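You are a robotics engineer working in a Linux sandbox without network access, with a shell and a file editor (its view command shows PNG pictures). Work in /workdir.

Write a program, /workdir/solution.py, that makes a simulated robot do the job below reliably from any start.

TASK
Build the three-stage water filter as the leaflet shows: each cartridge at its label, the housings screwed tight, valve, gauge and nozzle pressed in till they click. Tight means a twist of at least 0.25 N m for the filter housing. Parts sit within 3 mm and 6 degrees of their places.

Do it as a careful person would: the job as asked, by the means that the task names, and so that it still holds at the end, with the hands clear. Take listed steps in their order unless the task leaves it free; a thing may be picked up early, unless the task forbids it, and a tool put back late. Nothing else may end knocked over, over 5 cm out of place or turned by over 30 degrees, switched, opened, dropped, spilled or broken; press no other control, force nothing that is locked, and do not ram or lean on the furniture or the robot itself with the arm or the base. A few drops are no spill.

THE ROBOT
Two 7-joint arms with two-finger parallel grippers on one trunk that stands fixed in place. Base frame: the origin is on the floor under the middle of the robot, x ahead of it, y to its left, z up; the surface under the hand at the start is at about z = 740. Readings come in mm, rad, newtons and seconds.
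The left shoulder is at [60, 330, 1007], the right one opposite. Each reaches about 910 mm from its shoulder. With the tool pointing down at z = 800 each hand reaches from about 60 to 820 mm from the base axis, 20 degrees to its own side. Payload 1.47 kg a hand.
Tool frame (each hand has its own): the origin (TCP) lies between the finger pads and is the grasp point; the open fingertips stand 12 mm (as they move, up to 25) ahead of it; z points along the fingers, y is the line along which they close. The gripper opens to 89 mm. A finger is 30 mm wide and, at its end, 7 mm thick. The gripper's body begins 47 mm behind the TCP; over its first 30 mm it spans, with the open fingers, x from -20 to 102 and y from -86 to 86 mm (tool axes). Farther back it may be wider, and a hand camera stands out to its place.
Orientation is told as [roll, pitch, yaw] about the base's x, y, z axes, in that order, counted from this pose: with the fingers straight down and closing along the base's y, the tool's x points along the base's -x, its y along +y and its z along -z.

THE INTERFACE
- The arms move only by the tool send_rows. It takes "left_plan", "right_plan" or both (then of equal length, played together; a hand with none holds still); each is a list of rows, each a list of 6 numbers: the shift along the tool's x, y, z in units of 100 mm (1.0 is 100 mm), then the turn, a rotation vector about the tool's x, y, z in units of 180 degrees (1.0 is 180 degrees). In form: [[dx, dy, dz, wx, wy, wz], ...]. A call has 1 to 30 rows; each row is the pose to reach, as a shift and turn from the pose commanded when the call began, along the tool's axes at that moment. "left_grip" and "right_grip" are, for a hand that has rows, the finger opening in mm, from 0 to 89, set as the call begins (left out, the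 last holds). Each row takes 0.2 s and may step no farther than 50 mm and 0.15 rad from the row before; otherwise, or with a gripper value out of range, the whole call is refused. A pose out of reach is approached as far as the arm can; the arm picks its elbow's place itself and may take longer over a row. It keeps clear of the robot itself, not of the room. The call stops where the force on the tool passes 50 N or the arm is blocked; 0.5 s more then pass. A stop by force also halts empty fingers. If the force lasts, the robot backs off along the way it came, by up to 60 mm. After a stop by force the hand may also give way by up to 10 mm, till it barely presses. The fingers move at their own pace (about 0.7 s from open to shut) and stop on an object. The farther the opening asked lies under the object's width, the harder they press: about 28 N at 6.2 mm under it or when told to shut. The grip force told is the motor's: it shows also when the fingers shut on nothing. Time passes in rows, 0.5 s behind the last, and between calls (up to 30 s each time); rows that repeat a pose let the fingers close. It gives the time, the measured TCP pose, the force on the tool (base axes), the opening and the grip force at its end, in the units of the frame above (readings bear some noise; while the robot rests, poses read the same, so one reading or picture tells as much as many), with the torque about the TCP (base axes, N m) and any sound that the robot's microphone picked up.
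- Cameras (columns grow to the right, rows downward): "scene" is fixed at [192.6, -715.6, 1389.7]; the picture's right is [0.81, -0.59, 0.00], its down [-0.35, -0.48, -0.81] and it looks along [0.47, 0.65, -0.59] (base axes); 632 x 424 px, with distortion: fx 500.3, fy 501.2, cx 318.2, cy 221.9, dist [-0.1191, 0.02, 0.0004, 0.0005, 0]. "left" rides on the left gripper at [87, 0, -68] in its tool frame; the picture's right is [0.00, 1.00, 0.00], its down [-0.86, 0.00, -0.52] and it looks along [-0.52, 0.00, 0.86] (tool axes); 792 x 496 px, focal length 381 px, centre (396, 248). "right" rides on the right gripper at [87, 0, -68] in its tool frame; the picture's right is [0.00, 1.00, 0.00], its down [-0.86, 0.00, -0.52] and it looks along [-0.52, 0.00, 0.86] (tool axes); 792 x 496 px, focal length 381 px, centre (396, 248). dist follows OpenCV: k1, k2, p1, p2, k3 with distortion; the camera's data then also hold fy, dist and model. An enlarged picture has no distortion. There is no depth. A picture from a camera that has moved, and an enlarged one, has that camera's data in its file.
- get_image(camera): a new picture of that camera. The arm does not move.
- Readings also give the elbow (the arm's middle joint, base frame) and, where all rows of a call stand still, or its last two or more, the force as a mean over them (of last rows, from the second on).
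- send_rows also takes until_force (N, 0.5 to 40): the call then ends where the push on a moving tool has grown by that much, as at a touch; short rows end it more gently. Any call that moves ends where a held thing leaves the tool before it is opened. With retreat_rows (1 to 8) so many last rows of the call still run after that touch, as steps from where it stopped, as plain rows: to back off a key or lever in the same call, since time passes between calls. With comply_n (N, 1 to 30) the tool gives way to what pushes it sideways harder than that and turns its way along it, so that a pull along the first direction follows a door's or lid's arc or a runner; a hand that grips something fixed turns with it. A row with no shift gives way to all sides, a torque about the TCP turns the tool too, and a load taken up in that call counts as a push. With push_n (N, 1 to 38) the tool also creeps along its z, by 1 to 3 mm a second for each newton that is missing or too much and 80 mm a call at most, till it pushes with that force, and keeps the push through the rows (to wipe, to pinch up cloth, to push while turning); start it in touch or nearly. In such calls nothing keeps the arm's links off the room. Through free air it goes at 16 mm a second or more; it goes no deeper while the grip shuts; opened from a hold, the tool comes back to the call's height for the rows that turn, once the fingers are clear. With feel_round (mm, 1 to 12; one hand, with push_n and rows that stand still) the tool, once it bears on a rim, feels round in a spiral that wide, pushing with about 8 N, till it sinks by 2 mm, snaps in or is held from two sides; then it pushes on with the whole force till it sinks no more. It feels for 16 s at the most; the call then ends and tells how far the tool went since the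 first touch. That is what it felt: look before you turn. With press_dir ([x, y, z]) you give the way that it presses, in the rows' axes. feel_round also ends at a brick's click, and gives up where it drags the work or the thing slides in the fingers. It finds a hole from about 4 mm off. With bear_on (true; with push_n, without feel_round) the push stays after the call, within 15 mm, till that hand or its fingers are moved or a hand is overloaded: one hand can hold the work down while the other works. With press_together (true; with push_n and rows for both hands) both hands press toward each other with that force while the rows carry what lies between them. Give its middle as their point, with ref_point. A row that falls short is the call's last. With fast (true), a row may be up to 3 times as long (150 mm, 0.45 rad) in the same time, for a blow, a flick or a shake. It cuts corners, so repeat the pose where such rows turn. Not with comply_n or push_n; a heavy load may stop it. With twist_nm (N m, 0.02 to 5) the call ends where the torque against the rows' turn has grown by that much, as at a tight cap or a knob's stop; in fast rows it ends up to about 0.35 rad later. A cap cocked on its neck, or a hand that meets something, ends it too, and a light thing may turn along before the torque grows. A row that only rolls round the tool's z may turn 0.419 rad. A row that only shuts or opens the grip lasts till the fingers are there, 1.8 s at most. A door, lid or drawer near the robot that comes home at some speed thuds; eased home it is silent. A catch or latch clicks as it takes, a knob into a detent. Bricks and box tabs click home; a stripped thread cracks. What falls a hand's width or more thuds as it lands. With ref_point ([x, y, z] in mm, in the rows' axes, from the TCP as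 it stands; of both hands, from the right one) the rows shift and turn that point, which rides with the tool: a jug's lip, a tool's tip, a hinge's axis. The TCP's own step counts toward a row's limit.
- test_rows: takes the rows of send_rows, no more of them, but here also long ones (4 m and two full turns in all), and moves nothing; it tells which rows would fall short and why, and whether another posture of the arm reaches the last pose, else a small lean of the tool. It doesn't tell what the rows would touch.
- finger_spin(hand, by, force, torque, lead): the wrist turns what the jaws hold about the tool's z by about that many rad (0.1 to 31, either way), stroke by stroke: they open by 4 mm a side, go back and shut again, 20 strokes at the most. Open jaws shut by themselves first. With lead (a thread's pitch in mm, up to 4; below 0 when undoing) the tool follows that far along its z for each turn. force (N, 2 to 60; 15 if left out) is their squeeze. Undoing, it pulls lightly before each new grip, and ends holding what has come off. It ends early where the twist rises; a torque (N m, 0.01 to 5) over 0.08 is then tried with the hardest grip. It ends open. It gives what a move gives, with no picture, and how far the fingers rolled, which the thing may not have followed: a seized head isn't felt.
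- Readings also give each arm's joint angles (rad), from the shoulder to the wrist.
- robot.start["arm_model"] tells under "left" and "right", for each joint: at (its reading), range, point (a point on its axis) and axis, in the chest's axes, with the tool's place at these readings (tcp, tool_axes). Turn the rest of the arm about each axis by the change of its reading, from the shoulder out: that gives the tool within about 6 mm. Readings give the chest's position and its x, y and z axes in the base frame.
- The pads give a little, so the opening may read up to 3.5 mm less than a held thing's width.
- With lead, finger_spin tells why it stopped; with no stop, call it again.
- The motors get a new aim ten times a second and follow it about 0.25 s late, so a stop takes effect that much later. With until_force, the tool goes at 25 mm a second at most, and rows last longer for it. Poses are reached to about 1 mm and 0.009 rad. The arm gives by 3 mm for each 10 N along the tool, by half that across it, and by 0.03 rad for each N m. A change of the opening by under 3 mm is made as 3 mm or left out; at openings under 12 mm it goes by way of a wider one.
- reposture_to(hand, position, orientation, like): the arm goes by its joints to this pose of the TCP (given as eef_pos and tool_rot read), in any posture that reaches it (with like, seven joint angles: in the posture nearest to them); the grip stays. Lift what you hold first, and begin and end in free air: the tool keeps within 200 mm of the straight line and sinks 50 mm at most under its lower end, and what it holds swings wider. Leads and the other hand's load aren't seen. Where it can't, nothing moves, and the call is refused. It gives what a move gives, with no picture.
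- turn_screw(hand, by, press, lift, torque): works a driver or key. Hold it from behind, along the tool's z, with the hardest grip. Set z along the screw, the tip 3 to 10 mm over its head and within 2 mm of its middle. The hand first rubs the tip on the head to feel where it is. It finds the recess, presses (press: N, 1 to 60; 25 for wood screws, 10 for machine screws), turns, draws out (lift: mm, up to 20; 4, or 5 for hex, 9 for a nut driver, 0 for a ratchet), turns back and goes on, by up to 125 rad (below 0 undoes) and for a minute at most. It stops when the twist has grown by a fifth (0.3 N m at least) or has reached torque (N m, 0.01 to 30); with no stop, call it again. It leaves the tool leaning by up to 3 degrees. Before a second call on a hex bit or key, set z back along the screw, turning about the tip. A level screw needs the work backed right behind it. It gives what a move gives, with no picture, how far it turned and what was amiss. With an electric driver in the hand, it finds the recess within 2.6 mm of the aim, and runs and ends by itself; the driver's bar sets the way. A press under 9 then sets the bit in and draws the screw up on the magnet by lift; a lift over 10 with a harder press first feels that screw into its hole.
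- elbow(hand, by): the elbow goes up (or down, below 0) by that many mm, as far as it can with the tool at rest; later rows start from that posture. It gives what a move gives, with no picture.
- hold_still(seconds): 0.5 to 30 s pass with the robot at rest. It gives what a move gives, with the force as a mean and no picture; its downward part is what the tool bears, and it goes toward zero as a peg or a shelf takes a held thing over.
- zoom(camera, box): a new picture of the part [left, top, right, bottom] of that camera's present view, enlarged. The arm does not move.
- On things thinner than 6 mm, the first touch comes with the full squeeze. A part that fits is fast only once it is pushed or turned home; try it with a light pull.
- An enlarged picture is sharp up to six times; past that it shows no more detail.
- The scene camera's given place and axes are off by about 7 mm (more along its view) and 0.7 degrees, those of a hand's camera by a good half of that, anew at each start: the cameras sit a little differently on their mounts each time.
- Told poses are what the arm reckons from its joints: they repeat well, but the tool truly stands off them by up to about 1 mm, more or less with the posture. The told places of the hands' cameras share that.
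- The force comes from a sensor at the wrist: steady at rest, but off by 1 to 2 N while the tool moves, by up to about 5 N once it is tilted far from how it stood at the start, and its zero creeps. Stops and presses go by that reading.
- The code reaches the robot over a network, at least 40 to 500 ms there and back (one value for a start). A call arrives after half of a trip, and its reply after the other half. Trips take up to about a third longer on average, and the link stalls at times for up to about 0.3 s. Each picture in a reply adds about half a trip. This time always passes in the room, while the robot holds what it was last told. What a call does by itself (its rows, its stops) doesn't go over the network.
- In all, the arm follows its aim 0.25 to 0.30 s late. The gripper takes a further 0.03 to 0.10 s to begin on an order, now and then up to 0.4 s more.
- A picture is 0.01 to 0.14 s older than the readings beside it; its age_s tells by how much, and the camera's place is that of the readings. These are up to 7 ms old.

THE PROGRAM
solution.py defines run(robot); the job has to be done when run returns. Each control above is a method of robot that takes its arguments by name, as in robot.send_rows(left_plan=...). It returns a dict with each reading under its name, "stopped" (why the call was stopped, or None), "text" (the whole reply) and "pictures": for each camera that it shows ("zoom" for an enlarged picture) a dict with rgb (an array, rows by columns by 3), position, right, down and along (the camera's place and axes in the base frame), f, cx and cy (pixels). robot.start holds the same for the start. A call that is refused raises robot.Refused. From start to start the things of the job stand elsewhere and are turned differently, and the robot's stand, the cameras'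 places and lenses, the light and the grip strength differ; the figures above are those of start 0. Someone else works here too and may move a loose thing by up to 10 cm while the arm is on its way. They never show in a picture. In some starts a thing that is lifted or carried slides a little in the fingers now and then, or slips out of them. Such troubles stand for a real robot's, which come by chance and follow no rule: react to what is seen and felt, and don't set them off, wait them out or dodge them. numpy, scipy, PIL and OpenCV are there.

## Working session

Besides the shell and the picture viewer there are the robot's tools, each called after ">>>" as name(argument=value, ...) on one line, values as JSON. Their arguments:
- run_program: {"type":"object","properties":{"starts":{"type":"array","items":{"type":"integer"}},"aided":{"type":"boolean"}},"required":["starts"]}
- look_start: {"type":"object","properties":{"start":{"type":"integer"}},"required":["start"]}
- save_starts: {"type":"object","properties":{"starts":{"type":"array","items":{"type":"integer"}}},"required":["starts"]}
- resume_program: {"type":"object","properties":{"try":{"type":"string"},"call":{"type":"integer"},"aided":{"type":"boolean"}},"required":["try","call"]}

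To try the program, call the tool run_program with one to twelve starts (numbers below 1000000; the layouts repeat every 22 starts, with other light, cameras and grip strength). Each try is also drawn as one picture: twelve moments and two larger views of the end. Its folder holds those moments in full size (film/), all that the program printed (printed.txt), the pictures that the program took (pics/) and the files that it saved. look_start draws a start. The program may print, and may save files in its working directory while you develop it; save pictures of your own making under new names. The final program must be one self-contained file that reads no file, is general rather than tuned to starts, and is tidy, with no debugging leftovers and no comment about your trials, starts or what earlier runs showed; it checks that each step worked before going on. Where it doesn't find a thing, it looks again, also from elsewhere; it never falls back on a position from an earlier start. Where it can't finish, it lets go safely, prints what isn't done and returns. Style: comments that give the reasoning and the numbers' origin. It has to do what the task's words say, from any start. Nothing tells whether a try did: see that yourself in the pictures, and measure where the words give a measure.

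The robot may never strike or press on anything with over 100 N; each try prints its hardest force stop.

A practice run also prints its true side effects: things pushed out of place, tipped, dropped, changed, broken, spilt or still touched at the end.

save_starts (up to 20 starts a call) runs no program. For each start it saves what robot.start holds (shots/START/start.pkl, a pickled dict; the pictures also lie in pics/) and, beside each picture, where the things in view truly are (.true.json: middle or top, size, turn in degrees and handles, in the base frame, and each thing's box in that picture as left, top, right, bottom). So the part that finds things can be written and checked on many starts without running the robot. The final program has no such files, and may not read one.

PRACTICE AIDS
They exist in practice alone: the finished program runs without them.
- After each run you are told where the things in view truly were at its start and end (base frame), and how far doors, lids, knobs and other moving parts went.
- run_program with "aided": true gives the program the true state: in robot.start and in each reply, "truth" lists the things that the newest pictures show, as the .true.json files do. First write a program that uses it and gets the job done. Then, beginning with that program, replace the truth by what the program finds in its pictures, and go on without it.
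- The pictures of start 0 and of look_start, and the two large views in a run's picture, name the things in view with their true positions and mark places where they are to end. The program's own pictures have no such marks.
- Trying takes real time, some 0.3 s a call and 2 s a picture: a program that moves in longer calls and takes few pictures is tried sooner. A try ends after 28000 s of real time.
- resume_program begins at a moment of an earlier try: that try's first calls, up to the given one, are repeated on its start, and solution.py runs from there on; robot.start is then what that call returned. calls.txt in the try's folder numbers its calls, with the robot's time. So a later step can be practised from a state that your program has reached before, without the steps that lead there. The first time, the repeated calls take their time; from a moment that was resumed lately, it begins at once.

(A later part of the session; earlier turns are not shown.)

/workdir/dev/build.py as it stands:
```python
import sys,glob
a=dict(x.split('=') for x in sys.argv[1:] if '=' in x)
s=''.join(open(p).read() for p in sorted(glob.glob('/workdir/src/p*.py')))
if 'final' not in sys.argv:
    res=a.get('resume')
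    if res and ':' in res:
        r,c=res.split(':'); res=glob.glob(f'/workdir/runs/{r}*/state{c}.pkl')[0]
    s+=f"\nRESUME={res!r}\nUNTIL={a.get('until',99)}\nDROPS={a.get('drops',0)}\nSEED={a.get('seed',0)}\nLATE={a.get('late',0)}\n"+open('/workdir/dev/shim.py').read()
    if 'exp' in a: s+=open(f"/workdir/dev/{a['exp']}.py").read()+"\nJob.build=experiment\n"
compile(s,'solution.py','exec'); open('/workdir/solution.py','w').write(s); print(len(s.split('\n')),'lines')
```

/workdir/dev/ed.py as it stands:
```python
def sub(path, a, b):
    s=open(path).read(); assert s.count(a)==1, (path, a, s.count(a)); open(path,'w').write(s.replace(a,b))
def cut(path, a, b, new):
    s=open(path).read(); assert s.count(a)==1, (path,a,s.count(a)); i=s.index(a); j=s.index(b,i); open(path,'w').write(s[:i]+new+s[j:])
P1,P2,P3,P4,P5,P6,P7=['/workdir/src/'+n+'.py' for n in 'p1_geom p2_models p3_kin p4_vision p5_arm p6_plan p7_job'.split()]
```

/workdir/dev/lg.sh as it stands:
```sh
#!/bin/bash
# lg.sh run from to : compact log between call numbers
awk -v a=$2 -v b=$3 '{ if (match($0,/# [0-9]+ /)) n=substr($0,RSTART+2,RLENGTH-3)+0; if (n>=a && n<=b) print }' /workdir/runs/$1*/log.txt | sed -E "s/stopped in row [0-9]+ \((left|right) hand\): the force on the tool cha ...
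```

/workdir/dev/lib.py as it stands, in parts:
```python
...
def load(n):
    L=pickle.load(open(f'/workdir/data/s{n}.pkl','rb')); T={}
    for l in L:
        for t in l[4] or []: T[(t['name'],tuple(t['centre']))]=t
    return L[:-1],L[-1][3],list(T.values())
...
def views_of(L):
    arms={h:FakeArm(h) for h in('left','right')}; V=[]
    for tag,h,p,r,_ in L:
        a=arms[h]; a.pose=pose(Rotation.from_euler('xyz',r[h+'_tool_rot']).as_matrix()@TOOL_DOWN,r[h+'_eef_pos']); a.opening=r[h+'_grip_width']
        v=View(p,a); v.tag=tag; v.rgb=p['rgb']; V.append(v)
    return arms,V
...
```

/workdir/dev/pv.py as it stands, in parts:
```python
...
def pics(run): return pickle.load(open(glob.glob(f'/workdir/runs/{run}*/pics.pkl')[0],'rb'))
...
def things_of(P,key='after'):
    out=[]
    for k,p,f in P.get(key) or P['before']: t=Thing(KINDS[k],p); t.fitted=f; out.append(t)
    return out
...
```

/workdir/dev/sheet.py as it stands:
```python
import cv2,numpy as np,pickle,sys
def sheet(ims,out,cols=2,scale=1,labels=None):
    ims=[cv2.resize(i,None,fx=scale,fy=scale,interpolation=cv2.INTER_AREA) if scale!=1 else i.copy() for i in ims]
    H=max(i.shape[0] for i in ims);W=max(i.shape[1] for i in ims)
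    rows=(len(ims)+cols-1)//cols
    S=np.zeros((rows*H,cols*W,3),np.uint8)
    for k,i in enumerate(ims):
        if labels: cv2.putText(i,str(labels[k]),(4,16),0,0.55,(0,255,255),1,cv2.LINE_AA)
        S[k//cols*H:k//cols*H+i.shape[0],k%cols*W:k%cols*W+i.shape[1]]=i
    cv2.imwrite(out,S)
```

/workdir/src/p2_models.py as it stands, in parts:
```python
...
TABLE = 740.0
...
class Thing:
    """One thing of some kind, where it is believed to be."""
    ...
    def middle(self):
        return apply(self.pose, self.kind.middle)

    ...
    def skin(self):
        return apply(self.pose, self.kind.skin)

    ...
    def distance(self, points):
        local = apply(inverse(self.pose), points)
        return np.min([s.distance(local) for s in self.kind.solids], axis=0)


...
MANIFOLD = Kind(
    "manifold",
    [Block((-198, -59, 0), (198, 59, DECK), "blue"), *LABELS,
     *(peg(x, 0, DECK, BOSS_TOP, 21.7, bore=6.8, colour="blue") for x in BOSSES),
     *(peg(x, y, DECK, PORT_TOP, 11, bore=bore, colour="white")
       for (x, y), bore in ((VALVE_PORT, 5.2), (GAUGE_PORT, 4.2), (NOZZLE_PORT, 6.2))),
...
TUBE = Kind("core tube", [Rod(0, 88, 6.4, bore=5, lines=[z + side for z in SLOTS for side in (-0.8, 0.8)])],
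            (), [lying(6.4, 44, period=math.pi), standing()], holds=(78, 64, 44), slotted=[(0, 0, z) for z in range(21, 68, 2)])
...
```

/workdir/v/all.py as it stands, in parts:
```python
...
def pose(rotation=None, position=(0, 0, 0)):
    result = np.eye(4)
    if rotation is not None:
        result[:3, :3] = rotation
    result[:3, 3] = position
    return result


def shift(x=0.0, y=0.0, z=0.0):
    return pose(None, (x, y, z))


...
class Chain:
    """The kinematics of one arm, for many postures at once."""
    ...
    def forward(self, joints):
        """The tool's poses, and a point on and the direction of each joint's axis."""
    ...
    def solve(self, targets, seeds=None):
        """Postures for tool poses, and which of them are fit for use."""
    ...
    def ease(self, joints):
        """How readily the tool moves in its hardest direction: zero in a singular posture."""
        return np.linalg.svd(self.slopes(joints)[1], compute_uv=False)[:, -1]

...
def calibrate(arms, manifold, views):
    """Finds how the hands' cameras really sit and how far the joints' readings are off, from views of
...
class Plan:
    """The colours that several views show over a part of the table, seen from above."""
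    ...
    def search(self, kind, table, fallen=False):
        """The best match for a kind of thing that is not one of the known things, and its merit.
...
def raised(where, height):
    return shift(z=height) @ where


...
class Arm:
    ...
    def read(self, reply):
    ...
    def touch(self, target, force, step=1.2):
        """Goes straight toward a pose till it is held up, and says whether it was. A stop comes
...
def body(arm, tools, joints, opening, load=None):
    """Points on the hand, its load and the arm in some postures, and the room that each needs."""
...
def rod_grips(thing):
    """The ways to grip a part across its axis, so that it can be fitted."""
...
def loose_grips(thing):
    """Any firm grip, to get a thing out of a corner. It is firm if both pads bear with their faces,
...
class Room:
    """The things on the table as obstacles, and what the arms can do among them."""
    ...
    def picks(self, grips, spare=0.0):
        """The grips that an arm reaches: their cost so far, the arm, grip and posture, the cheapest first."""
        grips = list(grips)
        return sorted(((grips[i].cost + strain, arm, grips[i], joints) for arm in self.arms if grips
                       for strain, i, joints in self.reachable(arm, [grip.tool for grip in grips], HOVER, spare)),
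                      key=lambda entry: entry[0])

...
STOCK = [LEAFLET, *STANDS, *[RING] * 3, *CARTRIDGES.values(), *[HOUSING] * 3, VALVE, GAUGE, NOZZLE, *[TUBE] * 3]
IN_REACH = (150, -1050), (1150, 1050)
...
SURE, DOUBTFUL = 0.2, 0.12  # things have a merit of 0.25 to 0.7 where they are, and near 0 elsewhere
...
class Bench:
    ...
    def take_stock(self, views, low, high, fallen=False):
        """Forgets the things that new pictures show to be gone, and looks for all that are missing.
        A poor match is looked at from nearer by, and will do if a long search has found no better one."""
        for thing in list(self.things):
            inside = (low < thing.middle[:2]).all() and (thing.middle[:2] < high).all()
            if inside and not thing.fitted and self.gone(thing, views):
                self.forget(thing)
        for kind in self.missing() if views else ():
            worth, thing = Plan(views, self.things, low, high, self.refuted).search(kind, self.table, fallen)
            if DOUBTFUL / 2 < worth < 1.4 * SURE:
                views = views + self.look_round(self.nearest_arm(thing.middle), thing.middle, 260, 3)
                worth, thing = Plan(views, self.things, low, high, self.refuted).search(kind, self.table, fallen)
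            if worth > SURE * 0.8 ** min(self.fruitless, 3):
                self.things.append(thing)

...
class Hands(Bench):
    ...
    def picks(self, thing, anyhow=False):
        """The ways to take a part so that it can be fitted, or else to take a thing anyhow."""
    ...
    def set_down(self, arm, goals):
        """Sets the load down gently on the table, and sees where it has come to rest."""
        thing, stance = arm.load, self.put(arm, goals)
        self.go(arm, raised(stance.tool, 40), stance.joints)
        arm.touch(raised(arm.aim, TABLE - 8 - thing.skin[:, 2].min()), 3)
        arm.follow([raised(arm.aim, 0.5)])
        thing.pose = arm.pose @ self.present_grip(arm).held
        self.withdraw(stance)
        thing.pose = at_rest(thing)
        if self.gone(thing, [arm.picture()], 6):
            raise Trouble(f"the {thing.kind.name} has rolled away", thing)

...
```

```bash
cd /workdir; cat v/o1.txt v/o2.txt
```

```text
0: M 0.38 -> [640.2 -30.1] -90.0 0.74 ll55 sh49 fb79 tb48 sr70 sr68 sr67 sc72 cc44 rc78 fh49 fh47 fh42 iv45 pg69 on54 ct42 ct39 ct31
     false: ll0 sh1 fb2 tb2 sr0 sc5 cc9 rc4 fh1 iv6 pg8 on4 ct17 55s
1: M 0.43 -> [640.5  69.9] -90.1 0.75 ll57 sh54 fb71 tb49 sr76 sr72 sr71 sc67 cc45 rc66 fh55 fh49 fh49 iv44 pg60 on46 ct62 ct54 ct49
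     false: ll0 sh1 fb3 tb2 sr0 sc10 cc6 rc5 fh2 iv3 pg7 on4 ct15 60s
2: M 0.58 -> [ 640.4 -129.6] -89.9 0.75 ll56 sh55 fb83 tb56 sr75 sr72 sr72 sc65 cc43 rc77 fh54 fh48 fh41 iv49 pg36 on60 ct56 ct49 ct46
     false: ll0 sh2 fb7 tb4 sr1 sc4 cc13 rc5 fh0 iv5 pg13 on3 ct11 58s
3: M 0.58 -> [639.7 -30.3] -90.1 0.79 ll56 sh67 fb77 tb58 sr87 sr87 sr86 sc71 cc45 rc66 fh55 fh53 fh52 iv48 pg76 on26 ct64 ct62 ct60
     false: ll0 sh0 fb2 tb3 sr1 sc3 cc6 rc5 fh0 iv4 pg13 on4 ct13 56s
4: M 0.44 -> [640.3 -30. ] -90.0 0.78 ll60 sh65 fb74 tb53 sr84 sr83 sr82 sc66 cc48 rc65 fh57 fh55 fh55 iv50 pg66 on52 ct60 ct56 ct52
     false: ll0 sh1 fb1 tb3 sr0 sc5 cc18 rc5 fh0 iv4 pg8 on3 ct13 61s
5: M 0.35 -> [639.5 -30.5] -90.1 0.75 ll56 sh63 fb79 tb52 sr83 sr82 sr81 sc59 cc40 rc57 fh48 fh45 fh44 iv44 pg67 on53 ct66 ct58 ct56
     false: ll0 sh1 fb2 tb2 sr1 sc7 cc11 rc7 fh0 iv3 pg15 on3 ct25 64s
6: M 0.46 -> [639.9 -80.2] -90.0 0.77 ll57 sh58 fb73 tb53 sr83 sr81 sr81 sc65 cc43 rc75 fh54 fh54 fh52 iv49 pg66 on50(4!) ct63 ct60 ct59
     false: ll1 sh0 fb1 tb2 sr1 sc8 cc8 rc5 fh3 iv0 pg5 on7 ct15 62s
7: M 0.30 -> [ 640.7 -129.3] -90.0 0.76 ll57 sh66 fb82 tb62 sr86 sr85 sr84 sc60 cc53 rc78 fh53 fh51 fh49 iv51 pg29 on58 ct62 ct58 ct55
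     false: ll0 sh1 fb2 tb3 sr0 sc7 cc14 rc7 fh0 iv5 pg8 on5 ct15 50s
8: M 0.63 -> [ 609.7 -319.9] 90.1 0.77 ll58 sh62 fb81 tb58 sr87 sr82 sr82 sc62 cc55 rc79 fh61 fh58 fh52 iv49(4!) pg75 on48 ct62 ct54 ct50
     false: ll0 sh1 fb2 tb2 sr1 sc10 cc11 rc6 fh1 iv2 pg14 on1 ct10 48s
9: M 0.49 -> [639.7 -30.5] -90.0 0.77 ll60 sh61 fb78 tb51 sr81 sr78 sr76 sc64 cc46 rc69 fh56 fh51 fh49 iv50 pg69 on50 ct50 ct47 ct45
     false: ll0 sh2 fb6 tb2 sr0 sc8 cc10 rc4 fh0 iv5 pg8 on2 ct13 60s
10: M 0.50 -> [640.2 -30.3] -90.0 0.75 ll59 sh60 fb83 tb48 sr79 sr77 sr77 sc68 cc41 rc68 fh52 fh48 fh47 iv32 pg68 on42 ct59 ct42 ct40
     false: ll0 sh1 fb2 tb2 sr1 sc8 cc14 rc7 fh0 iv5 pg12 on2 ct13 58s
11: M 0.47 -> [639.9 -80.4] -90.0 0.74 ll57 sh51 fb79 tb50 sr71 sr68 sr67 sc65 cc42 rc76 fh55 fh55 fh43 iv43 pg67 on53 ct45 ct37 ct36
     false: ll1 sh2 fb3 tb2 sr0 sc16 cc15 rc3 fh1 iv7 pg8 on4 ct18 59s
12: M 0.40 -> [639.5  69.7] -90.0 0.78 ll59 sh63 fb69 tb58 sr84 sr83 sr83 sc67 cc46 rc77 fh49 fh47 fh46 iv47 pg71 on35 ct71 ct68 ct67
     false: ll0 sh0 fb3 tb2 sr0 sc1 cc9 rc6 fh3 iv2 pg8 on8 ct15 55s
13: M 0.36 -> [640.3  70.1] -90.0 0.76 ll57 sh52 fb76 tb43 sr77 sr77 sr76 sc63 cc39 rc64 fh56 fh53 fh49 iv48 pg65 on53 ct61 ct50 ct45
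     false: ll0 sh1 fb2 tb2 sr1 sc7 cc9 rc4 fh3 iv8 pg10 on6 ct18 59s
14: M 0.43 -> [640.4  20. ] -90.0 0.78 ll63 sh57 fb84 tb44 sr80 sr78 sr78 sc63 cc35 rc75 fh59 fh57 fh54 iv45 pg70 on50 ct65 ct62 ct56
     false: ll1 sh0 fb15 tb2 sr1 sc6 cc17 rc5 fh4 iv3 pg12 on2 ct11 56s
15: M 0.40 -> [639.9 -30. ] -90.0 0.77 ll60 sh62 fb80 tb52 sr81 sr79 sr79 sc67 cc39 rc65 fh50 fh48 fh47 iv43 pg32 on50 ct54 ct53 ct51
     false: ll1 sh1 fb10 tb12 sr0 sc8 cc8 rc6 fh1 iv5 pg13 on3 ct16 64s
16: M 0.27 -> [640.4 -30. ] -90.0 0.77 ll59 sh60 fb73 tb54 sr81 sr78 sr78 sc70 cc49 rc75 fh59 fh56 fh49 iv52 pg69 on56 ct55 ct55 ct52
     false: ll0 sh0 fb2 tb2 sr1 sc8 cc14 rc5 fh0 iv5 pg12 on6 ct17 63s
17: M 0.48 -> [640. -30.] -90.0 0.75 ll53 sh48 fb75 tb42 sr71 sr69 sr69 sc65 cc47 rc78 fh51 fh47 fh45 iv45 pg63 on50 ct45 ct39 ct38
     false: ll0 sh1 fb1 tb2 sr1 sc6 cc8 rc4 fh1 iv3 pg7 on1 ct8 57s
18: M 0.41 -> [640.4  69.8] -90.0 0.78 ll63 sh64 fb73 tb51 sr82 sr80 sr77 sc64 cc48 rc69 fh56 fh51 fh50 iv52 pg79 on49 ct65 ct63 ct54
     false: ll1 sh0 fb2 tb2 sr1 sc10 cc9 rc6 fh3 iv6 pg10 on2 ct14 58s
19: M 0.58 -> [639.6 -30.5] -90.1 0.75 ll56 sh59 fb81 tb51 sr77 sr75 sr75 sc71 cc45 rc71 fh45 fh43 fh41 iv45 pg69 on51 ct50 ct43 ct37
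     false: ll0 sh1 fb2 tb2 sr0 sc9 cc7 rc5 fh0 iv6 pg14 on2 ct11 57s
20: M 0.39 -> [640.   70.3] -90.0 0.78 ll57 sh66 fb79 tb56 sr87 sr85 sr83 sc69 cc48 rc76 fh59 fh50 fh48 iv49 pg76 on59 ct67 ct60 ct59
     false: ll0 sh0 fb3 tb3 sr0 sc4 cc13 rc5 fh1 iv4 pg9 on4 ct10 60s
21: M 0.56 -> [639.5 -30. ] -90.0 0.74 ll57 sh52 fb79 tb46 sr70 sr69 sr67 sc69 cc40 rc65 fh54 fh52 fh49 iv43 pg67 on39 ct45 ct38 ct29
     false: ll0 sh1 fb4 tb4 sr0 sc8 cc6 rc4 fh1 iv2 pg8 on4 ct12 59s
```

```bash
cd /workdir; cat > dev/t99.py <<'E'
exec(open('/workdir/dev/lib.py').read())
KINDS={k.name:k for k in [MANIFOLD,*STOCK]}
_slot=slot_share
for n in map(int,sys.argv[1:]):
    L,st,T=load(n); arms,V=views_of(L); S=[v for v in V if v.tag=='survey']
    K,table,m=pickle.load(open(f'/workdir/data/w{n}.pkl','rb')); known=[Thing(KINDS[k],p) for k,p in K]
    M=Thing(MANIFOLD,known[0].pose); calibrate(list(arms.values()),M,V)
    s=f'{n}:'
    for f in (_slot,lambda *a:0):
        slot_share=f; P=Plan(S,known,*IN_REACH); w,t=P.search(TUBE,table)
        near=min(known,key=lambda o:o.distance(t.skin).min())
        s+=f' {w:.2f} at {t.middle.round()} near {near.kind.name} {near.distance(t.skin).min():.0f} |'
    print(s,flush=True)
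E
export OMP_NUM_THREADS=1 OPENBLAS_NUM_THREADS=1; (python3 dev/t99.py 5 11 13 0 > v/o1.txt 2>&1 & python3 dev/t99.py 16 15 12 6 > v/o2.txt 2>&1; wait); cat v/o1.txt v/o2.txt
```

```text
5: 0.25 at [ 641. -259.  746.] near seal holder -1 | 0.25 at [ 641. -259.  746.] near seal holder -1 |
11: 0.18 at [ 533. -460.  784.] near tube block -2 | 0.18 at [ 533. -460.  784.] near tube block -2 |
13: 0.18 at [747. -51. 784.] near fitting block -2 | 0.18 at [747. -51. 784.] near fitting block -2 |
0: 0.17 at [ 512. -396.  784.] near tube block 0 | 0.17 at [ 512. -396.  784.] near tube block 0 |
16: 0.17 at [ 531. -405.  784.] near tube block -2 | 0.17 at [ 531. -405.  784.] near tube block -2 |
15: 0.16 at [ 550. -351.  746.] near tube block -5 | 0.16 at [ 550. -351.  746.] near tube block -5 |
12: 0.15 at [ 628. -305.  784.] near tube block -13 | 0.15 at [ 628. -305.  784.] near tube block -13 |
6: 0.15 at [ 770. -489.  784.] near tube block -2 | 0.15 at [ 770. -489.  784.] near tube block -2 |
```

```bash
cd /workdir; python3 - <<'E'
exec(open('/workdir/dev/ed.py').read())
sub(P7,"            if worth > SURE * 0.8 ** min(self.fruitless, 3):","            if worth > (SURE if self.fruitless < 3 else DOUBTFUL):")
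sub(P7,"        arm.touch(raised(arm.aim, TABLE - 8 - thing.skin[:, 2].min()), 3)\n","        arm.touch(raised(arm.aim, TABLE - 45 - thing.skin[:, 2].min()), 3)  # it may have slid that far up in the fingers\n")
E
python3 dev/build.py resume=069_start4013:705 until=6
```

```text
2730 lines
```

>>> resume_program(try="069_start4013", call=705)

```text
start 4013: the program ran to its end; ended at 1553 s after 66 calls; force stops 0; side effects: none; picture: runs/071_start4013/film.png
truly, at the start (base frame, mm): seal ring middle [553.0, -338.0, 760.0], turned -79.0 degrees; core tube middle [543.0, -438.0, 790.0], turned -84.0 degrees; sediment cartridge middle [649.0, 309.0, 776.0], turned 40.0 degrees; seal ring middle [642.0, -321.0, 760.0], turned -79.0 degrees; core tube middle [593.0, -433.0, 790.0], turned -84.0 degrees; carbon cartridge middle [747.0, 282.0, 776.0], turned -45.0 degrees; seal ring middle [730.0, -304.0, 760.0], turned -79.0 degrees; core tube middle [642.0, -428.0, 790.0], turned -84.0 degrees; resin cartridge middle [622.0, 238.0, 776.0], turned -111.0 degrees; filter housing middle [551.0, 338.0, 767.0], turned -31.0 degrees; filter housing middle [701.0, 400.0, 767.0], turned 57.0 degrees; filter housing middle [794.0, 458.0, 767.0], turned 37.0 degrees; inlet valve middle [785.0, 9.0, 748.0], turned -30.0 degrees; pressure gauge middle [871.0, -108.0, 762.0], turned -159.0 degrees; outlet nozzle middle [858.0, -220.0, 747.0], turned -86.0 degrees; tube block middle [593.0, -433.0, 755.0], turned -84.0 degrees
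truly, at the end (base frame, mm): seal ring middle [640.0, -29.0, 772.0], turned -42.0 degrees; core tube middle [640.0, -118.0, 814.0], turned -58.0 degrees; sediment cartridge middle [649.0, 309.0, 776.0], turned 40.0 degrees; seal ring middle [639.0, 57.0, 772.0], turned 25.0 degrees; core tube middle [640.0, -30.0, 814.0], turned 31.0 degrees; carbon cartridge middle [747.0, 282.0, 776.0], turned -45.0 degrees; seal ring middle [640.0, -117.0, 772.0], turned -60.0 degrees; core tube middle [640.0, 58.0, 814.0], turned 165.0 degrees; resin cartridge middle [622.0, 238.0, 776.0], turned -111.0 degrees; filter housing middle [551.0, 338.0, 767.0], turned -31.0 degrees; filter housing middle [701.0, 400.0, 767.0], turned 57.0 degrees; filter housing middle [794.0, 458.0, 767.0], turned 37.0 degrees; inlet valve middle [785.0, 9.0, 748.0], turned -30.0 degrees; pressure gauge middle [871.0, -108.0, 762.0], turned -159.0 degrees; outlet nozzle middle [858.0, -220.0, 747.0], turned -86.0 degrees; fitting block middle [775.0, -150.0, 751.0], turned 180.0 degrees
[705] Trying again, as no core tube is to be seen.
[771] END calls 771 t 1553 cpu 27 pics 15
```

```bash
cd /workdir; python3 dev/build.py
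```

```text
2730 lines
```

>>> run_program(starts=[4013,4996,4997,5001,5002,5004])

```text
start 4013: the program ran to its end; ended at 1689 s after 804 calls; force stops 1, the hardest at 50 N; side effects: none; picture: runs/072_start4013/film.png
truly, at the start (base frame, mm): seal ring middle [553.0, -338.0, 760.0], turned -79.0 degrees; core tube middle [543.0, -438.0, 790.0], turned -84.0 degrees; sediment cartridge middle [649.0, 309.0, 776.0], turned 40.0 degrees; seal ring middle [642.0, -321.0, 760.0], turned -79.0 degrees; core tube middle [593.0, -433.0, 790.0], turned -84.0 degrees; carbon cartridge middle [747.0, 282.0, 776.0], turned -45.0 degrees; seal ring middle [730.0, -304.0, 760.0], turned -79.0 degrees; core tube middle [642.0, -428.0, 790.0], turned -84.0 degrees; resin cartridge middle [622.0, 238.0, 776.0], turned -111.0 degrees; filter housing middle [551.0, 338.0, 767.0], turned -31.0 degrees; filter housing middle [701.0, 400.0, 767.0], turned 57.0 degrees; filter housing middle [794.0, 458.0, 767.0], turned 37.0 degrees; inlet valve middle [785.0, 9.0, 748.0], turned -30.0 degrees; pressure gauge middle [871.0, -108.0, 762.0], turned -159.0 degrees; outlet nozzle middle [858.0, -220.0, 747.0], turned -86.0 degrees; tube block middle [593.0, -433.0, 755.0], turned -84.0 degrees
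truly, at the end (base frame, mm): sediment cartridge middle [640.0, 58.0, 820.0], turned 176.0 degrees; seal ring middle [639.0, 58.0, 772.0], turned -47.0 degrees; carbon cartridge middle [640.0, -30.0, 820.0], turned -75.0 degrees; seal ring middle [640.0, -29.0, 772.0], turned -35.0 degrees; core tube middle [640.0, 58.0, 814.0], turned 165.0 degrees; resin cartridge middle [640.0, -118.0, 820.0], turned -21.0 degrees; filter housing middle [640.0, -30.0, 821.0], turned 11.0 degrees; filter housing middle [640.0, 58.0, 821.0], turned -13.0 degrees; filter housing middle [640.0, -118.0, 821.0], turned 9.0 degrees; inlet valve middle [608.0, 138.0, 804.0], turned -91.0 degrees; pressure gauge middle [672.0, 138.0, 794.0], turned -91.0 degrees; outlet nozzle middle [640.0, -209.0, 813.0], turned -90.0 degrees
[297] Trying again, as the filter housing seems not to be where it was.
[804] END calls 804 t 1689 cpu 184 pics 113

start 4996: the program ran to its end; ended at 2022 s after 854 calls; force stops 0; side effects: none; picture: runs/072_start4996/film.png
truly, at the start (base frame, mm): seal ring middle [562.0, -432.0, 760.0], turned -90.0 degrees; core tube middle [576.0, -517.0, 790.0], turned -96.0 degrees; sediment cartridge middle [540.0, 161.0, 776.0], turned 23.0 degrees; seal ring middle [652.0, -432.0, 760.0], turned -90.0 degrees; core tube middle [625.0, -522.0, 790.0], turned -96.0 degrees; carbon cartridge middle [748.0, -48.0, 776.0], turned -9.0 degrees; seal ring middle [742.0, -432.0, 760.0], turned -90.0 degrees; core tube middle [675.0, -528.0, 790.0], turned -96.0 degrees; resin cartridge middle [514.0, 11.0, 776.0], turned -72.0 degrees; filter housing middle [427.0, 234.0, 767.0], turned -159.0 degrees; filter housing middle [575.0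, 277.0, 787.0], turned -59.0 degrees; filter housing middle [693.0, 314.0, 767.0], turned 10.0 degrees; inlet valve middle [821.0, -168.0, 748.0], turned -1.0 degrees; pressure gauge middle [812.0, -221.0, 759.0], turned 106.0 degrees; outlet nozzle middle [842.0, -312.0, 747.0], turned 162.0 degrees; seal holder middle [652.0, -432.0, 750.0], turned -90.0 degrees
truly, at the end (base frame, mm): seal ring middle [639.0, -129.0, 772.0], turned 60.0 degrees; core tube middle [640.0, -42.0, 814.0], turned 104.0 degrees; sediment cartridge middle [641.0, -42.0, 820.0], turned 158.0 degrees; seal ring middle [640.0, -41.0, 772.0], turned 58.0 degrees; carbon cartridge middle [641.0, -131.0, 820.0], turned 37.0 degrees; resin cartridge middle [641.0, -217.0, 820.0], turned 48.0 degrees; filter housing middle [640.0, -130.0, 821.0], turned 119.0 degrees; filter housing middle [640.0, -42.0, 821.0], turned -121.0 degrees; filter housing middle [640.0, -218.0, 821.0], turned -6.0 degrees; inlet valve middle [608.0, 38.0, 804.0], turned -90.0 degrees; pressure gauge middle [672.0, 38.0, 794.0], turned -91.0 degrees; outlet nozzle middle [640.0, -308.0, 813.0], turned -91.0 degrees
[104] Trying again, as the core tube seems not to be where it was.
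[734] Trying again, as the outlet nozzle left the fingers.
[854] END calls 854 t 2022 cpu 235 pics 120

start 4997: the program ran to its end; ended at 1752 s after 781 calls; force stops 0; side effects: none; picture: runs/072_start4997/film.png
truly, at the start (base frame, mm): seal ring middle [548.0, -326.0, 760.0], turned -82.0 degrees; core tube middle [638.0, -432.0, 790.0], turned -89.0 degrees; sediment cartridge middle [645.0, 237.0, 776.0], turned -176.0 degrees; seal ring middle [637.0, -313.0, 760.0], turned -82.0 degrees; core tube middle [688.0, -431.0, 790.0], turned -89.0 degrees; carbon cartridge middle [761.0, 138.0, 776.0], turned 53.0 degrees; seal ring middle [726.0, -300.0, 760.0], turned -82.0 degrees; core tube middle [738.0, -431.0, 790.0], turned -89.0 degrees; resin cartridge middle [501.0, 201.0, 776.0], turned -12.0 degrees; filter housing middle [405.0, 348.0, 767.0], turned 99.0 degrees; filter housing middle [565.0, 320.0, 767.0], turned -117.0 degrees; filter housing middle [746.0, 331.0, 767.0], turned -11.0 degrees; inlet valve middle [763.0, 0.0, 748.0], turned 117.0 degrees; pressure gauge middle [728.0, -104.0, 762.0], turned 25.0 degrees; outlet nozzle middle [872.0, -213.0, 789.0], turned -164.0 degrees; seal holder middle [637.0, -313.0, 750.0], turned -82.0 degrees
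truly, at the end (base frame, mm): core tube middle [640.0, 58.0, 814.0], turned 165.0 degrees; sediment cartridge middle [640.0, 57.0, 820.0], turned 170.0 degrees; seal ring middle [639.0, -31.0, 772.0], turned -61.0 degrees; carbon cartridge middle [640.0, -30.0, 820.0], turned 39.0 degrees; seal ring middle [639.0, 58.0, 772.0], turned -80.0 degrees; resin cartridge middle [640.0, -117.0, 820.0], turned -41.0 degrees; filter housing middle [640.0, -30.0, 821.0], turned 48.0 degrees; filter housing middle [640.0, 58.0, 821.0], turned 58.0 degrees; filter housing middle [640.0, -118.0, 821.0], turned 13.0 degrees; inlet valve middle [608.0, 138.0, 804.0], turned -92.0 degrees; pressure gauge middle [672.0, 138.0, 794.0], turned -90.0 degrees; outlet nozzle middle [640.0, -208.0, 813.0], turned -91.0 degrees
[672] Trying again, as the outlet nozzle seems not to be where it was.
[781] END calls 781 t 1752 cpu 247 pics 118

start 5001: the program ran to its end; ended at 1756 s after 781 calls; force stops 1, the hardest at 50 N; side effects: none; picture: runs/072_start5001/film.png
truly, at the start (base frame, mm): seal ring middle [532.0, -409.0, 760.0], turned -89.0 degrees; core tube middle [498.0, -494.0, 790.0], turned -94.0 degrees; sediment cartridge middle [529.0, 112.0, 776.0], turned 152.0 degrees; seal ring middle [622.0, -407.0, 760.0], turned -89.0 degrees; core tube middle [548.0, -497.0, 790.0], turned -94.0 degrees; carbon cartridge middle [801.0, 56.0, 776.0], turned 50.0 degrees; seal ring middle [712.0, -405.0, 760.0], turned -89.0 degrees; core tube middle [598.0, -501.0, 790.0], turned -94.0 degrees; resin cartridge middle [370.0, 49.0, 776.0], turned -98.0 degrees; filter housing middle [433.0, 231.0, 767.0], turned 79.0 degrees; filter housing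 middle [602.0, 230.0, 767.0], turned -114.0 degrees; filter housing middle [739.0, 240.0, 767.0], turned -12.0 degrees; inlet valve middle [855.0, -232.0, 748.0], turned 38.0 degrees; pressure gauge middle [728.0, -214.0, 758.0], turned -109.0 degrees; outlet nozzle middle [881.0, -362.0, 747.0], turned -66.0 degrees; tube block middle [548.0, -497.0, 755.0], turned -94.0 degrees
truly, at the end (base frame, mm): sediment cartridge middle [640.0, -42.0, 820.0], turned 137.0 degrees; seal ring middle [639.0, -130.0, 772.0], turned 162.0 degrees; core tube middle [640.0, -42.0, 814.0], turned 105.0 degrees; carbon cartridge middle [640.0, -130.0, 820.0], turned -11.0 degrees; seal ring middle [640.0, -42.0, 772.0], turned -76.0 degrees; resin cartridge middle [640.0, -218.0, 820.0], turned 143.0 degrees; filter housing middle [640.0, -130.0, 821.0], turned 13.0 degrees; filter housing middle [640.0, -42.0, 821.0], turned -112.0 degrees; filter housing middle [640.0, -218.0, 821.0], turned -3.0 degrees; inlet valve middle [608.0, 38.0, 804.0], turned -90.0 degrees; pressure gauge middle [672.0, 38.0, 794.0], turned -90.0 degrees; outlet nozzle middle [640.0, -308.0, 813.0], turned -92.0 degrees
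[781] END calls 781 t 1756 cpu 178 pics 113

start 5002: the program ran to its end; ended at 1526 s after 647 calls; force stops 0; side effects: none; picture: runs/072_start5002/film.png
truly, at the start (base frame, mm): seal ring middle [797.0, -77.0, 760.0], turned 74.0 degrees; core tube middle [749.0, 104.0, 790.0], turned 95.0 degrees; sediment cartridge middle [726.0, -552.0, 776.0], turned 112.0 degrees; seal ring middle [710.0, -52.0, 760.0], turned 74.0 degrees; core tube middle [699.0, 100.0, 790.0], turned 95.0 degrees; carbon cartridge middle [499.0, -551.0, 776.0], turned 17.0 degrees; seal ring middle [624.0, -28.0, 760.0], turned 74.0 degrees; core tube middle [649.0, 95.0, 790.0], turned 95.0 degrees; resin cartridge middle [841.0, -512.0, 776.0], turned 43.0 degrees; filter housing middle [596.0, -680.0, 767.0], turned -14.0 degrees; filter housing middle [728.0, -709.0, 767.0], turned -65.0 degrees; filter housing middle [575.0, -807.0, 767.0], turned -117.0 degrees; inlet valve middle [352.0, -304.0, 748.0], turned -98.0 degrees; pressure gauge middle [387.0, -205.0, 762.0], turned 8.0 degrees; outlet nozzle middle [318.0, -178.0, 747.0], turned 172.0 degrees; leaflet middle [347.0, -554.0, 873.0], turned 94.0 degrees
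truly, at the end (base frame, mm): seal ring middle [610.0, -233.0, 772.0], turned 107.0 degrees; core tube middle [610.0, -232.0, 814.0], turned 60.0 degrees; sediment cartridge middle [610.0, -408.0, 820.0], turned -32.0 degrees; seal ring middle [609.0, -321.0, 772.0], turned 89.0 degrees; carbon cartridge middle [610.0, -320.0, 820.0], turned 119.0 degrees; seal ring middle [609.0, -408.0, 772.0], turned 160.0 degrees; resin cartridge middle [937.0, -514.0, 759.0], turned 91.0 degrees; filter housing middle [596.0, -680.0, 767.0], turned -14.0 degrees; filter housing middle [728.0, -709.0, 767.0], turned -65.0 degrees; filter housing middle [575.0, -807.0, 767.0], turned -117.0 degrees; inlet valve middle [434.0, 21.0, 748.0], turned 58.0 degrees; pressure gauge middle [387.0, -205.0, 762.0], turned 8.0 degrees; outlet nozzle middle [318.0, -178.0, 747.0], turned 172.0 degrees; leaflet middle [347.0, -554.0, 873.0], turned 94.0 degrees
[180] Trying again, as the fingers did not close on the seal ring.
[247] Trying again, as the left arm falls short of its goal.
[281] Trying again, as the leaflet seems not to be where it was.
[425] Trying again, as the carbon cartridge left the fingers.
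[472] Trying again, as the resin cartridge left the fingers.
[487] Trying again, as no hand gets at the resin cartridge.
[502] Trying again, as no hand gets at the resin cartridge.
[517] Trying again, as no hand gets at the resin cartridge.
[533] Trying again, as no hand gets at the resin cartridge.
[549] Trying again, as no hand gets at the resin cartridge.
[564] Trying again, as no hand gets at the resin cartridge.
[579] Trying again, as no hand gets at the resin cartridge.
[592] Trying again, as no hand gets at the resin cartridge.
[612] Trying again, as no hand gets at the resin cartridge.
[628] Trying again, as no hand gets at the resin cartridge.
[644] Trying again, as no hand gets at the resin cartridge.
[644] Giving up: 12 attempts have failed. Not fitted: resin cartridge, filter housing, filter housing, filter housing, inlet valve, pressure gauge, outlet nozzle.
[647] END calls 647 t 1526 cpu 381 pics 123

start 5004: the program ran to its end; ended at 2162 s after 935 calls; force stops 0; side effects: none; picture: runs/072_start5004/film.png
truly, at the start (base frame, mm): seal ring middle [557.0, -302.0, 760.0], turned -98.0 degrees; core tube middle [495.0, -453.0, 790.0], turned -67.0 degrees; sediment cartridge middle [624.0, 291.0, 776.0], turned 37.0 degrees; seal ring middle [646.0, -314.0, 760.0], turned -98.0 degrees; core tube middle [541.0, -434.0, 790.0], turned -67.0 degrees; carbon cartridge middle [768.0, 238.0, 776.0], turned -62.0 degrees; seal ring middle [736.0, -326.0, 760.0], turned -98.0 degrees; core tube middle [587.0, -415.0, 790.0], turned -67.0 degrees; resin cartridge middle [437.0, 201.0, 776.0], turned -179.0 degrees; filter housing middle [385.0, 271.0, 767.0], turned -43.0 degrees; filter housing middle [595.0, 461.0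, 767.0], turned 42.0 degrees; filter housing middle [704.0, 389.0, 767.0], turned -58.0 degrees; inlet valve middle [803.0, -75.0, 753.0], turned -93.0 degrees; pressure gauge middle [871.0, -113.0, 762.0], turned 8.0 degrees; outlet nozzle middle [767.0, -215.0, 747.0], turned 93.0 degrees; tube block middle [541.0, -434.0, 755.0], turned -67.0 degrees
truly, at the end (base frame, mm): seal ring middle [640.0, -117.0, 772.0], turned 27.0 degrees; core tube middle [640.0, -118.0, 814.0], turned -74.0 degrees; sediment cartridge middle [641.0, 58.0, 820.0], turned 7.0 degrees; carbon cartridge middle [640.0, -30.0, 820.0], turned -93.0 degrees; resin cartridge middle [641.0, -118.0, 820.0], turned 46.0 degrees; filter housing middle [640.0, -30.0, 821.0], turned 28.0 degrees; filter housing middle [640.0, 58.0, 821.0], turned -122.0 degrees; filter housing middle [640.0, -118.0, 821.0], turned 15.0 degrees; inlet valve middle [608.0, 138.0, 804.0], turned -90.0 degrees; pressure gauge middle [672.0, 138.0, 794.0], turned -91.0 degrees; outlet nozzle middle [640.0, -208.0, 813.0], turned -91.0 degrees
[83] Trying again, as the fingers did not close on the seal ring.
[345] Trying again, as the filter housing seems not to be where it was.
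[367] Trying again, as the carbon cartridge seems not to be where it was.
[935] END calls 935 t 2162 cpu 255 pics 136
```

```bash
cd /workdir; grep -h calibrated runs/072*/log.txt; dev/lg.sh 072_start5002 455 505 "repo" | head -90
```

```text
calibrated [639.8 -30. ] left [-0.3  3.   1.6] [-0.2  0.1 -0.5 -0.7 -0.6  0.2] share 0.78 right [ 3.   2.4 -3.6] [-0.8 -4.   0.7 -0.9  1.5 -1.2] share 0.73
calibrated [ 640.  -129.8] left [4.6 5.8 2.7] [-0.2  1.  -0.8 -0.7  0.5  0.8] share 0.82 right [ 2.   2.3 -8.3] [ 1.4  0.4  0.5 -0.4  0.8  0.4] share 0.75
calibrated [640.1 -29.8] left [ 1.2  1.9 -0.9] [-0.8 -0.   0.2 -0.8  1.   1.5] share 0.82 right [-0.1  0.2 -3.9] [ 0.   0.4 -0.3 -0.3 -0.8  0. ] share 0.79
calibrated [ 640. -130.] left [-3.6 -0.9 -5. ] [ 0.1  0.4 -0.4 -1.   0.3  0.2] share 0.83 right [-2.4  2.6  2.4] [ 1.2  0.6  0.3 -0.1 -0.6  0.5] share 0.79
calibrated [ 610.1 -319.9] left [ 0.9 -4.6  5.5] [-0.2  0.3 -0.3  0.6 -1.4  0.9] share 0.80 right [-0.8 -1.3  1.4] [0.8 0.4 0.1 0.2 0.8 0.7] share 0.72
calibrated [640.3 -30.1] left [2.3 3.4 5. ] [-0.  -0.6 -0.5 -0.8  1.2 -0. ] share 0.80 right [ 1.  -2.2  0.9] [-0.6 -0.1 -0.6 -0.9  0.7  1.4] share 0.73
 # 455 1024s R send 16 {u: 3.5} [ 615.5 -311.8 917.6] F [-0.6 -0.4 -2. ] w 38.0 
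 # 456 1031s R send 30 {u: 3.5} [ 615.5 -312.1 882. ] F [-0.2 -0.7 -1.7] w 38.0 
 # 457 1038s R send 30 {u: 3.5} [ 615.7 -311.8 849.4] F [-0.2 -0.5 -1.3] w 38.0 TOUCH
 # 458 1039s R send 4 {u: 3.5} [ 615.7 -311.7 849.4] F [-0.6 -0.7 -1. ] w 38.0 TOUCH
 # 459 1040s R send 1 [ 615.1 -312.6 849.9] F [-0.3 -0.7 -1.8] w 38.0 
 # 460 1042s R send 1 {g: 53.0} [ 615.1 -312.6 849.8] F [-0.4 -0.5 -1.4] w 52.8 
 # 461 1044s R send 7 [ 615.1 -312.2 919.7] F [-0.3 -0.8 -1.7] w 52.8 
 # 462 picture 77 right insert
 > seen_at carbon cartridge
 < seen_at merit 0.44 
== 8 resin cartridge call 462 t 1044 cpu 186
> take resin cartridge
 > come_to resin cartridge
 # 463 1047s R send 1 {g: 52.0} [ 615. -312.3 919.6] F [-0.4 -0.8 -1.5] w 52.8 
 # 466 1054s R send 2 [ 835.9 -514.6 875.5] F [-1.2 -0.4 -0.7] w 52.8 
 # 467 picture 78 right come_to
 < come_to right lean 40/40 cost 1.1 w 38 s 0 o 52 back 0/0 
 # 468 1055s R send 1 [ 836.6 -514.3 875.5] F [-1.3 -0.2 -1. ] w 52.8 
 # 469 1062s R send 28 {u: 5} [ 837.1 -514.1 805.7] F [-0.8 0. -0.7] w 52.8 
 # 470 1064s R send 1 {g: 0.0} [ 837. -514. 805.6] F [-0.9 -0.1 -0.8] w 36.9 
 # 471 1067s R send 10 {u: 14} [ 836.8 -513.9 835. ] F [-0.9 -0.2 -1.4] w 36.9 
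> insert resin cartridge
 # 472 1068s R send 5 [ 836.5 -513.2 939. ] F [-1.4 -0.2 -1.3] w 0.0 stopped in row 5 (right hand): the held thing left the tool
Trying again, as the resin cartridge left the fingers.
> recover
 # 473 1070s R send 1 {g: 14.0} [ 835.8 -513. 939.1] F [-0.8 -0.4 -0.7] w 14.0 
 # 476 1075s R send 1 [ 763.3 -375.6 946.7] F [-0.8 -0.4 -1. ] Tz 0.11 w 14.0 
 # 477 1077s R send 1 {g: 89.0} [ 763.4 -375.6 947.2] F [-0.7 -0.2 -1. ] Tz 0.08 w 88.8 
 # 478 picture 79 right pictures_from
 # 480 picture 80 right pictures_from
 # 483 1088s R send 1 [ 742.9 -512.9 980.5] F [-1. -0.4 -0.6] w 88.8 
 # 484 picture 81 right pictures_from
 # 486 1092s R send 1 [ 704.8 -592.5 946.5] F [-0.9 -0.2 -0.7] Tz -0.05 w 88.8 
 # 487 picture 82 right pictures_from
 > take_stock
 gone? filter housing False moved 1.7 
 < take_stock missing []
> make_room resin cartridge
> rake resin cartridge
Trying again, as no hand gets at the resin cartridge.
> recover
 # 488 1111s R send 1 {g: 89.0} [ 704.9 -592.1 946.7] F [-1.1 -0.2 -0.7] Tz -0.07 w 88.8 
 # 491 1119s R send 1 [ 617.9 -642.8 981.3] F [-1.1 -0.4 -1.1] w 88.8 
 # 492 picture 83 right pictures_from
 # 495 1126s R send 1 [ 605.2 -592.6 980.6] F [-0.9 0. -0.7] w 88.8 
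 # 496 picture 84 right pictures_from
 # 498 1130s R send 1 [ 716.6 -592.4 999.9] F [-1.1 0. -0.9] w 88.8 
 # 499 picture 85 right pictures_from
 # 501 1134s R send 1 [ 704.8 -492.9 980.5] F [-1.3 -0.4 -1.1] w 88.8 
 # 502 picture 86 right pictures_from
 > take_stock
 < take_stock missing []
> make_room resin cartridge
> rake resin cartridge
Trying again, as no hand gets at the resin cartridge.
> recover
 # 503 1152s R send 1 {g: 89.0} [ 704.8 -492.7 980.5] F [-1.2 -0.6 -1.1] w 88.8 
```

View /workdir/runs/072_start5002/film.png

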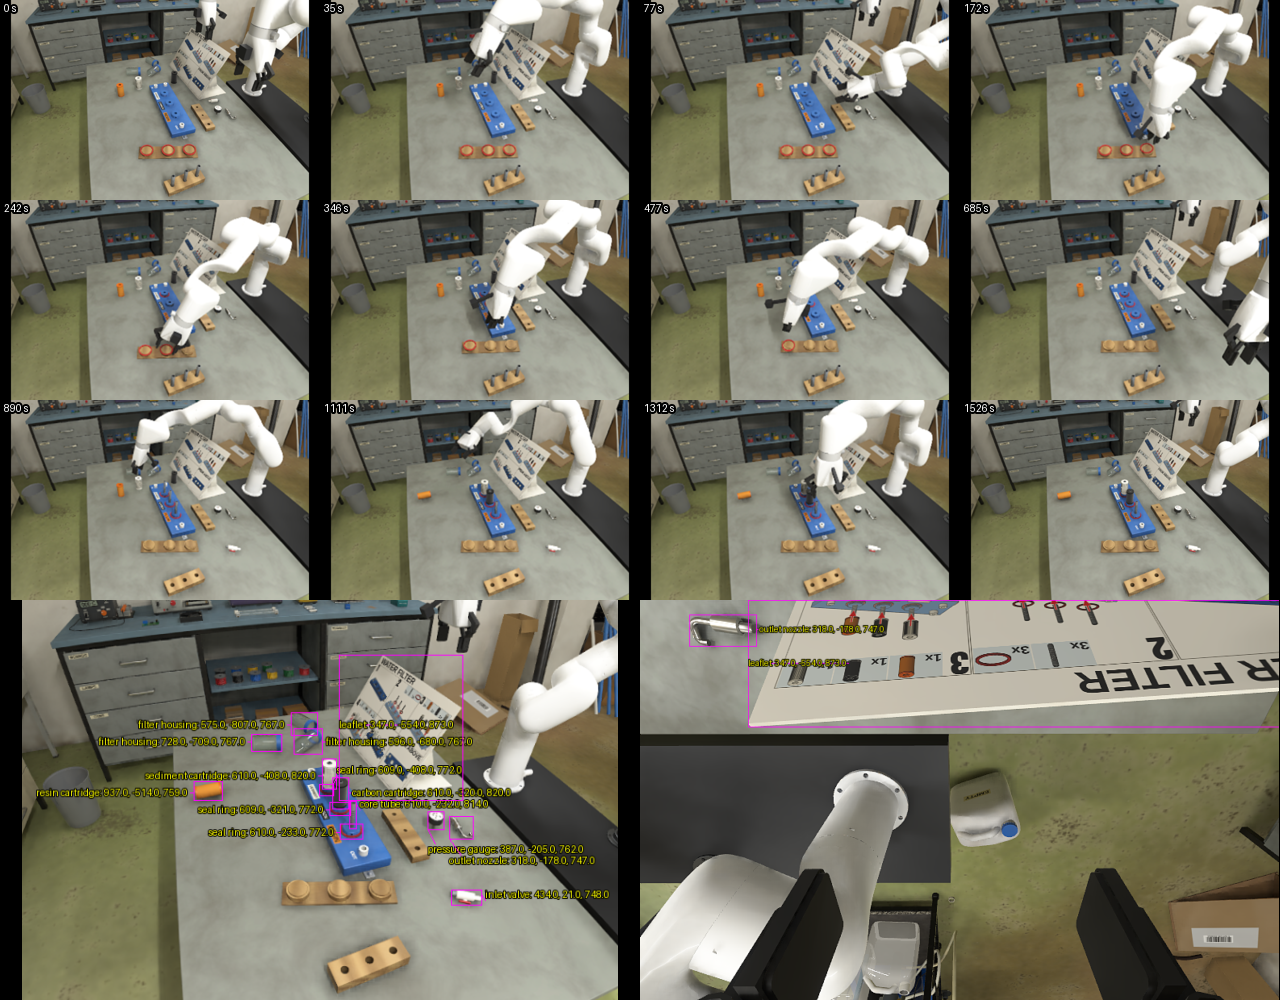

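```bash
cd /workdir; cat > dev/t100.py <<'E'
exec(open('/workdir/dev/pv.py').read().split("\nif __name__")[0])
L=pics('072_start5002'); T=things_of(L[-1],'before')
st=pickle.load(open('/workdir/runs/072_start5002/state462.pkl','rb'))
class A: pass
arms=[]
for h in('left','right'):
    a=A(); a.name=h; a.chain=Chain(st['model'][h],shift(0.1,0,1007)); a.shunned=[]; a.load=None; a.side=a.chain.side; arms.append(a)
room=Room(arms,T); c=[t for t in T if t.kind.name.startswith('resin')][0]
if __name__=='__main__':
    print(c.middle,c.pose[:3,2]); R=arms[1]; print(R.chain.shoulder)
    for name,G in(('rod',list(rod_grips(c))),('loose',list(loose_grips(c)))):
        tools=np.array([g.tool for g in G]); q,good=R.chain.solve(tools); err=np.linalg.norm(R.chain.forward(q)[0][:,:3,3]-tools[:,:3,3],axis=1); e=R.chain.ease(q)
        P=room.picks(G); print(name,len(G),'ik ok',(err<1).sum(),'good',good.sum(),'picks',len(P),'best ease',e[err<1].max(initial=0))
        for i in np.argsort(-e*(err<1))[:6]:
            pts,needs=body(R,tools[i],q[i],52); gaps={t.kind.name[:8]:round(float((t.distance(pts[0])-needs).min())) for t in T if t is not c and (t.distance(pts[0])-needs).min()<25}
            print('   ',tools[i][:3,3].round(),'lean',round(math.degrees(math.acos(-tools[i][2,2]))),'ease',e[i].round(3),q[i].round(2),gaps,'low',(pts[0][:,2]-needs).min().round(),'elbow',R.chain.forward(q[i])[1][0,3].round())
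E
python3 dev/t100.py
```

```text
[ 937.54 -513.3   759.  ] [-1.   -0.03  0.  ]
[  60.1 -330.  1007. ]
rod 288 ik ok 20 good 6 picks 6 best ease 0.13591910161306067
    [ 908. -511.  772.] lean 61 ease 0.136 [-0.32  1.51  0.39  0.73  0.19 -0.12  2.27] {'manifold': 6, 'leaflet': -87, 'seal rin': 15, 'sediment': -45, 'core tub': -32} low 710.0 elbow [ 347. -405.  977.]
    [ 908. -511.  772.] lean 61 ease 0.136 [-0.32  1.51  0.39  0.73  0.19 -0.12 -0.87] {'manifold': 6, 'leaflet': -87, 'seal rin': 15, 'sediment': -45, 'core tub': -32} low 741.0 elbow [ 347. -405.  977.]
    [ 908. -511.  774.] lean 51 ease 0.117 [-0.23  1.46  0.07  0.67  0.14  0.12  2.63] {'leaflet': -85, 'sediment': -19, 'core tub': -10} low 731.0 elbow [ 350. -394.  988.]
    [ 908. -511.  774.] lean 51 ease 0.117 [-0.23  1.46  0.07  0.67  0.14  0.12 -0.51] {'leaflet': -85, 'sediment': -19, 'core tub': -10} low 741.0 elbow [ 350. -394.  988.]
    [ 908. -514.  767.] lean 60 ease 0.104 [-0.36  1.53  0.54  0.65  0.44  0.02  2.06] {'manifold': 21, 'leaflet': -84, 'sediment': -30, 'core tub': -19} low 704.0 elbow [ 345. -409.  973.]
    [ 908. -514.  767.] lean 60 ease 0.104 [-0.36  1.53  0.54  0.65  0.44  0.02 -1.08] {'manifold': 21, 'leaflet': -84, 'sediment': -30, 'core tub': -19} low 741.0 elbow [ 345. -409.  973.]
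loose 1988 ik ok 40 good 31 picks 30 best ease 0.22049628843724756
    [ 892. -511.  778.] lean 60 ease 0.22 [-0.3   1.38  0.2   0.96  0.05 -0.23 -0.34] {'manifold': -5, 'leaflet': -77, 'seal rin': 7, 'sediment': -43, 'core tub': -29} low 750.0 elbow [ 347. -408. 1013.]
    [ 894. -514.  778.] lean 60 ease 0.22 [-0.38  1.41  0.37  0.93  0.03 -0.2  -0.38] {'manifold': -2, 'leaflet': -84, 'seal rin': 13, 'sediment': -37, 'core tub': -24} low 750.0 elbow [ 343. -422. 1007.]
    [ 898. -512.  778.] lean 60 ease 0.206 [-0.29  1.41  0.19  0.89  0.05 -0.2  -0.34] {'manifold': -4, 'leaflet': -81, 'seal rin': 9, 'sediment': -42, 'core tub': -29} low 750.0 elbow [ 348. -405. 1004.]
    [ 886. -514.  776.] lean 60 ease 0.198 [-0.5   1.4   0.66  0.99  0.31 -0.16 -1.04] {'manifold': 24, 'leaflet': -78, 'sediment': -26, 'core tub': -18} low 751.0 elbow [ 335. -444. 1015.]
    [ 900. -514.  778.] lean 60 ease 0.197 [-0.36  1.44  0.37  0.86  0.04 -0.16 -0.38] {'manifold': -1, 'leaflet': -86, 'seal rin': 15, 'sediment': -37, 'core tub': -24} low 750.0 elbow [ 344. -417.  997.]
    [ 893. -511.  781.] lean 46 ease 0.186 [-0.22  1.32  0.01  0.85  0.04  0.18  2.95] {'leaflet': -65, 'sediment': 5, 'core tub': 11} low 748.0 elbow [ 350. -394. 1029.]
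```

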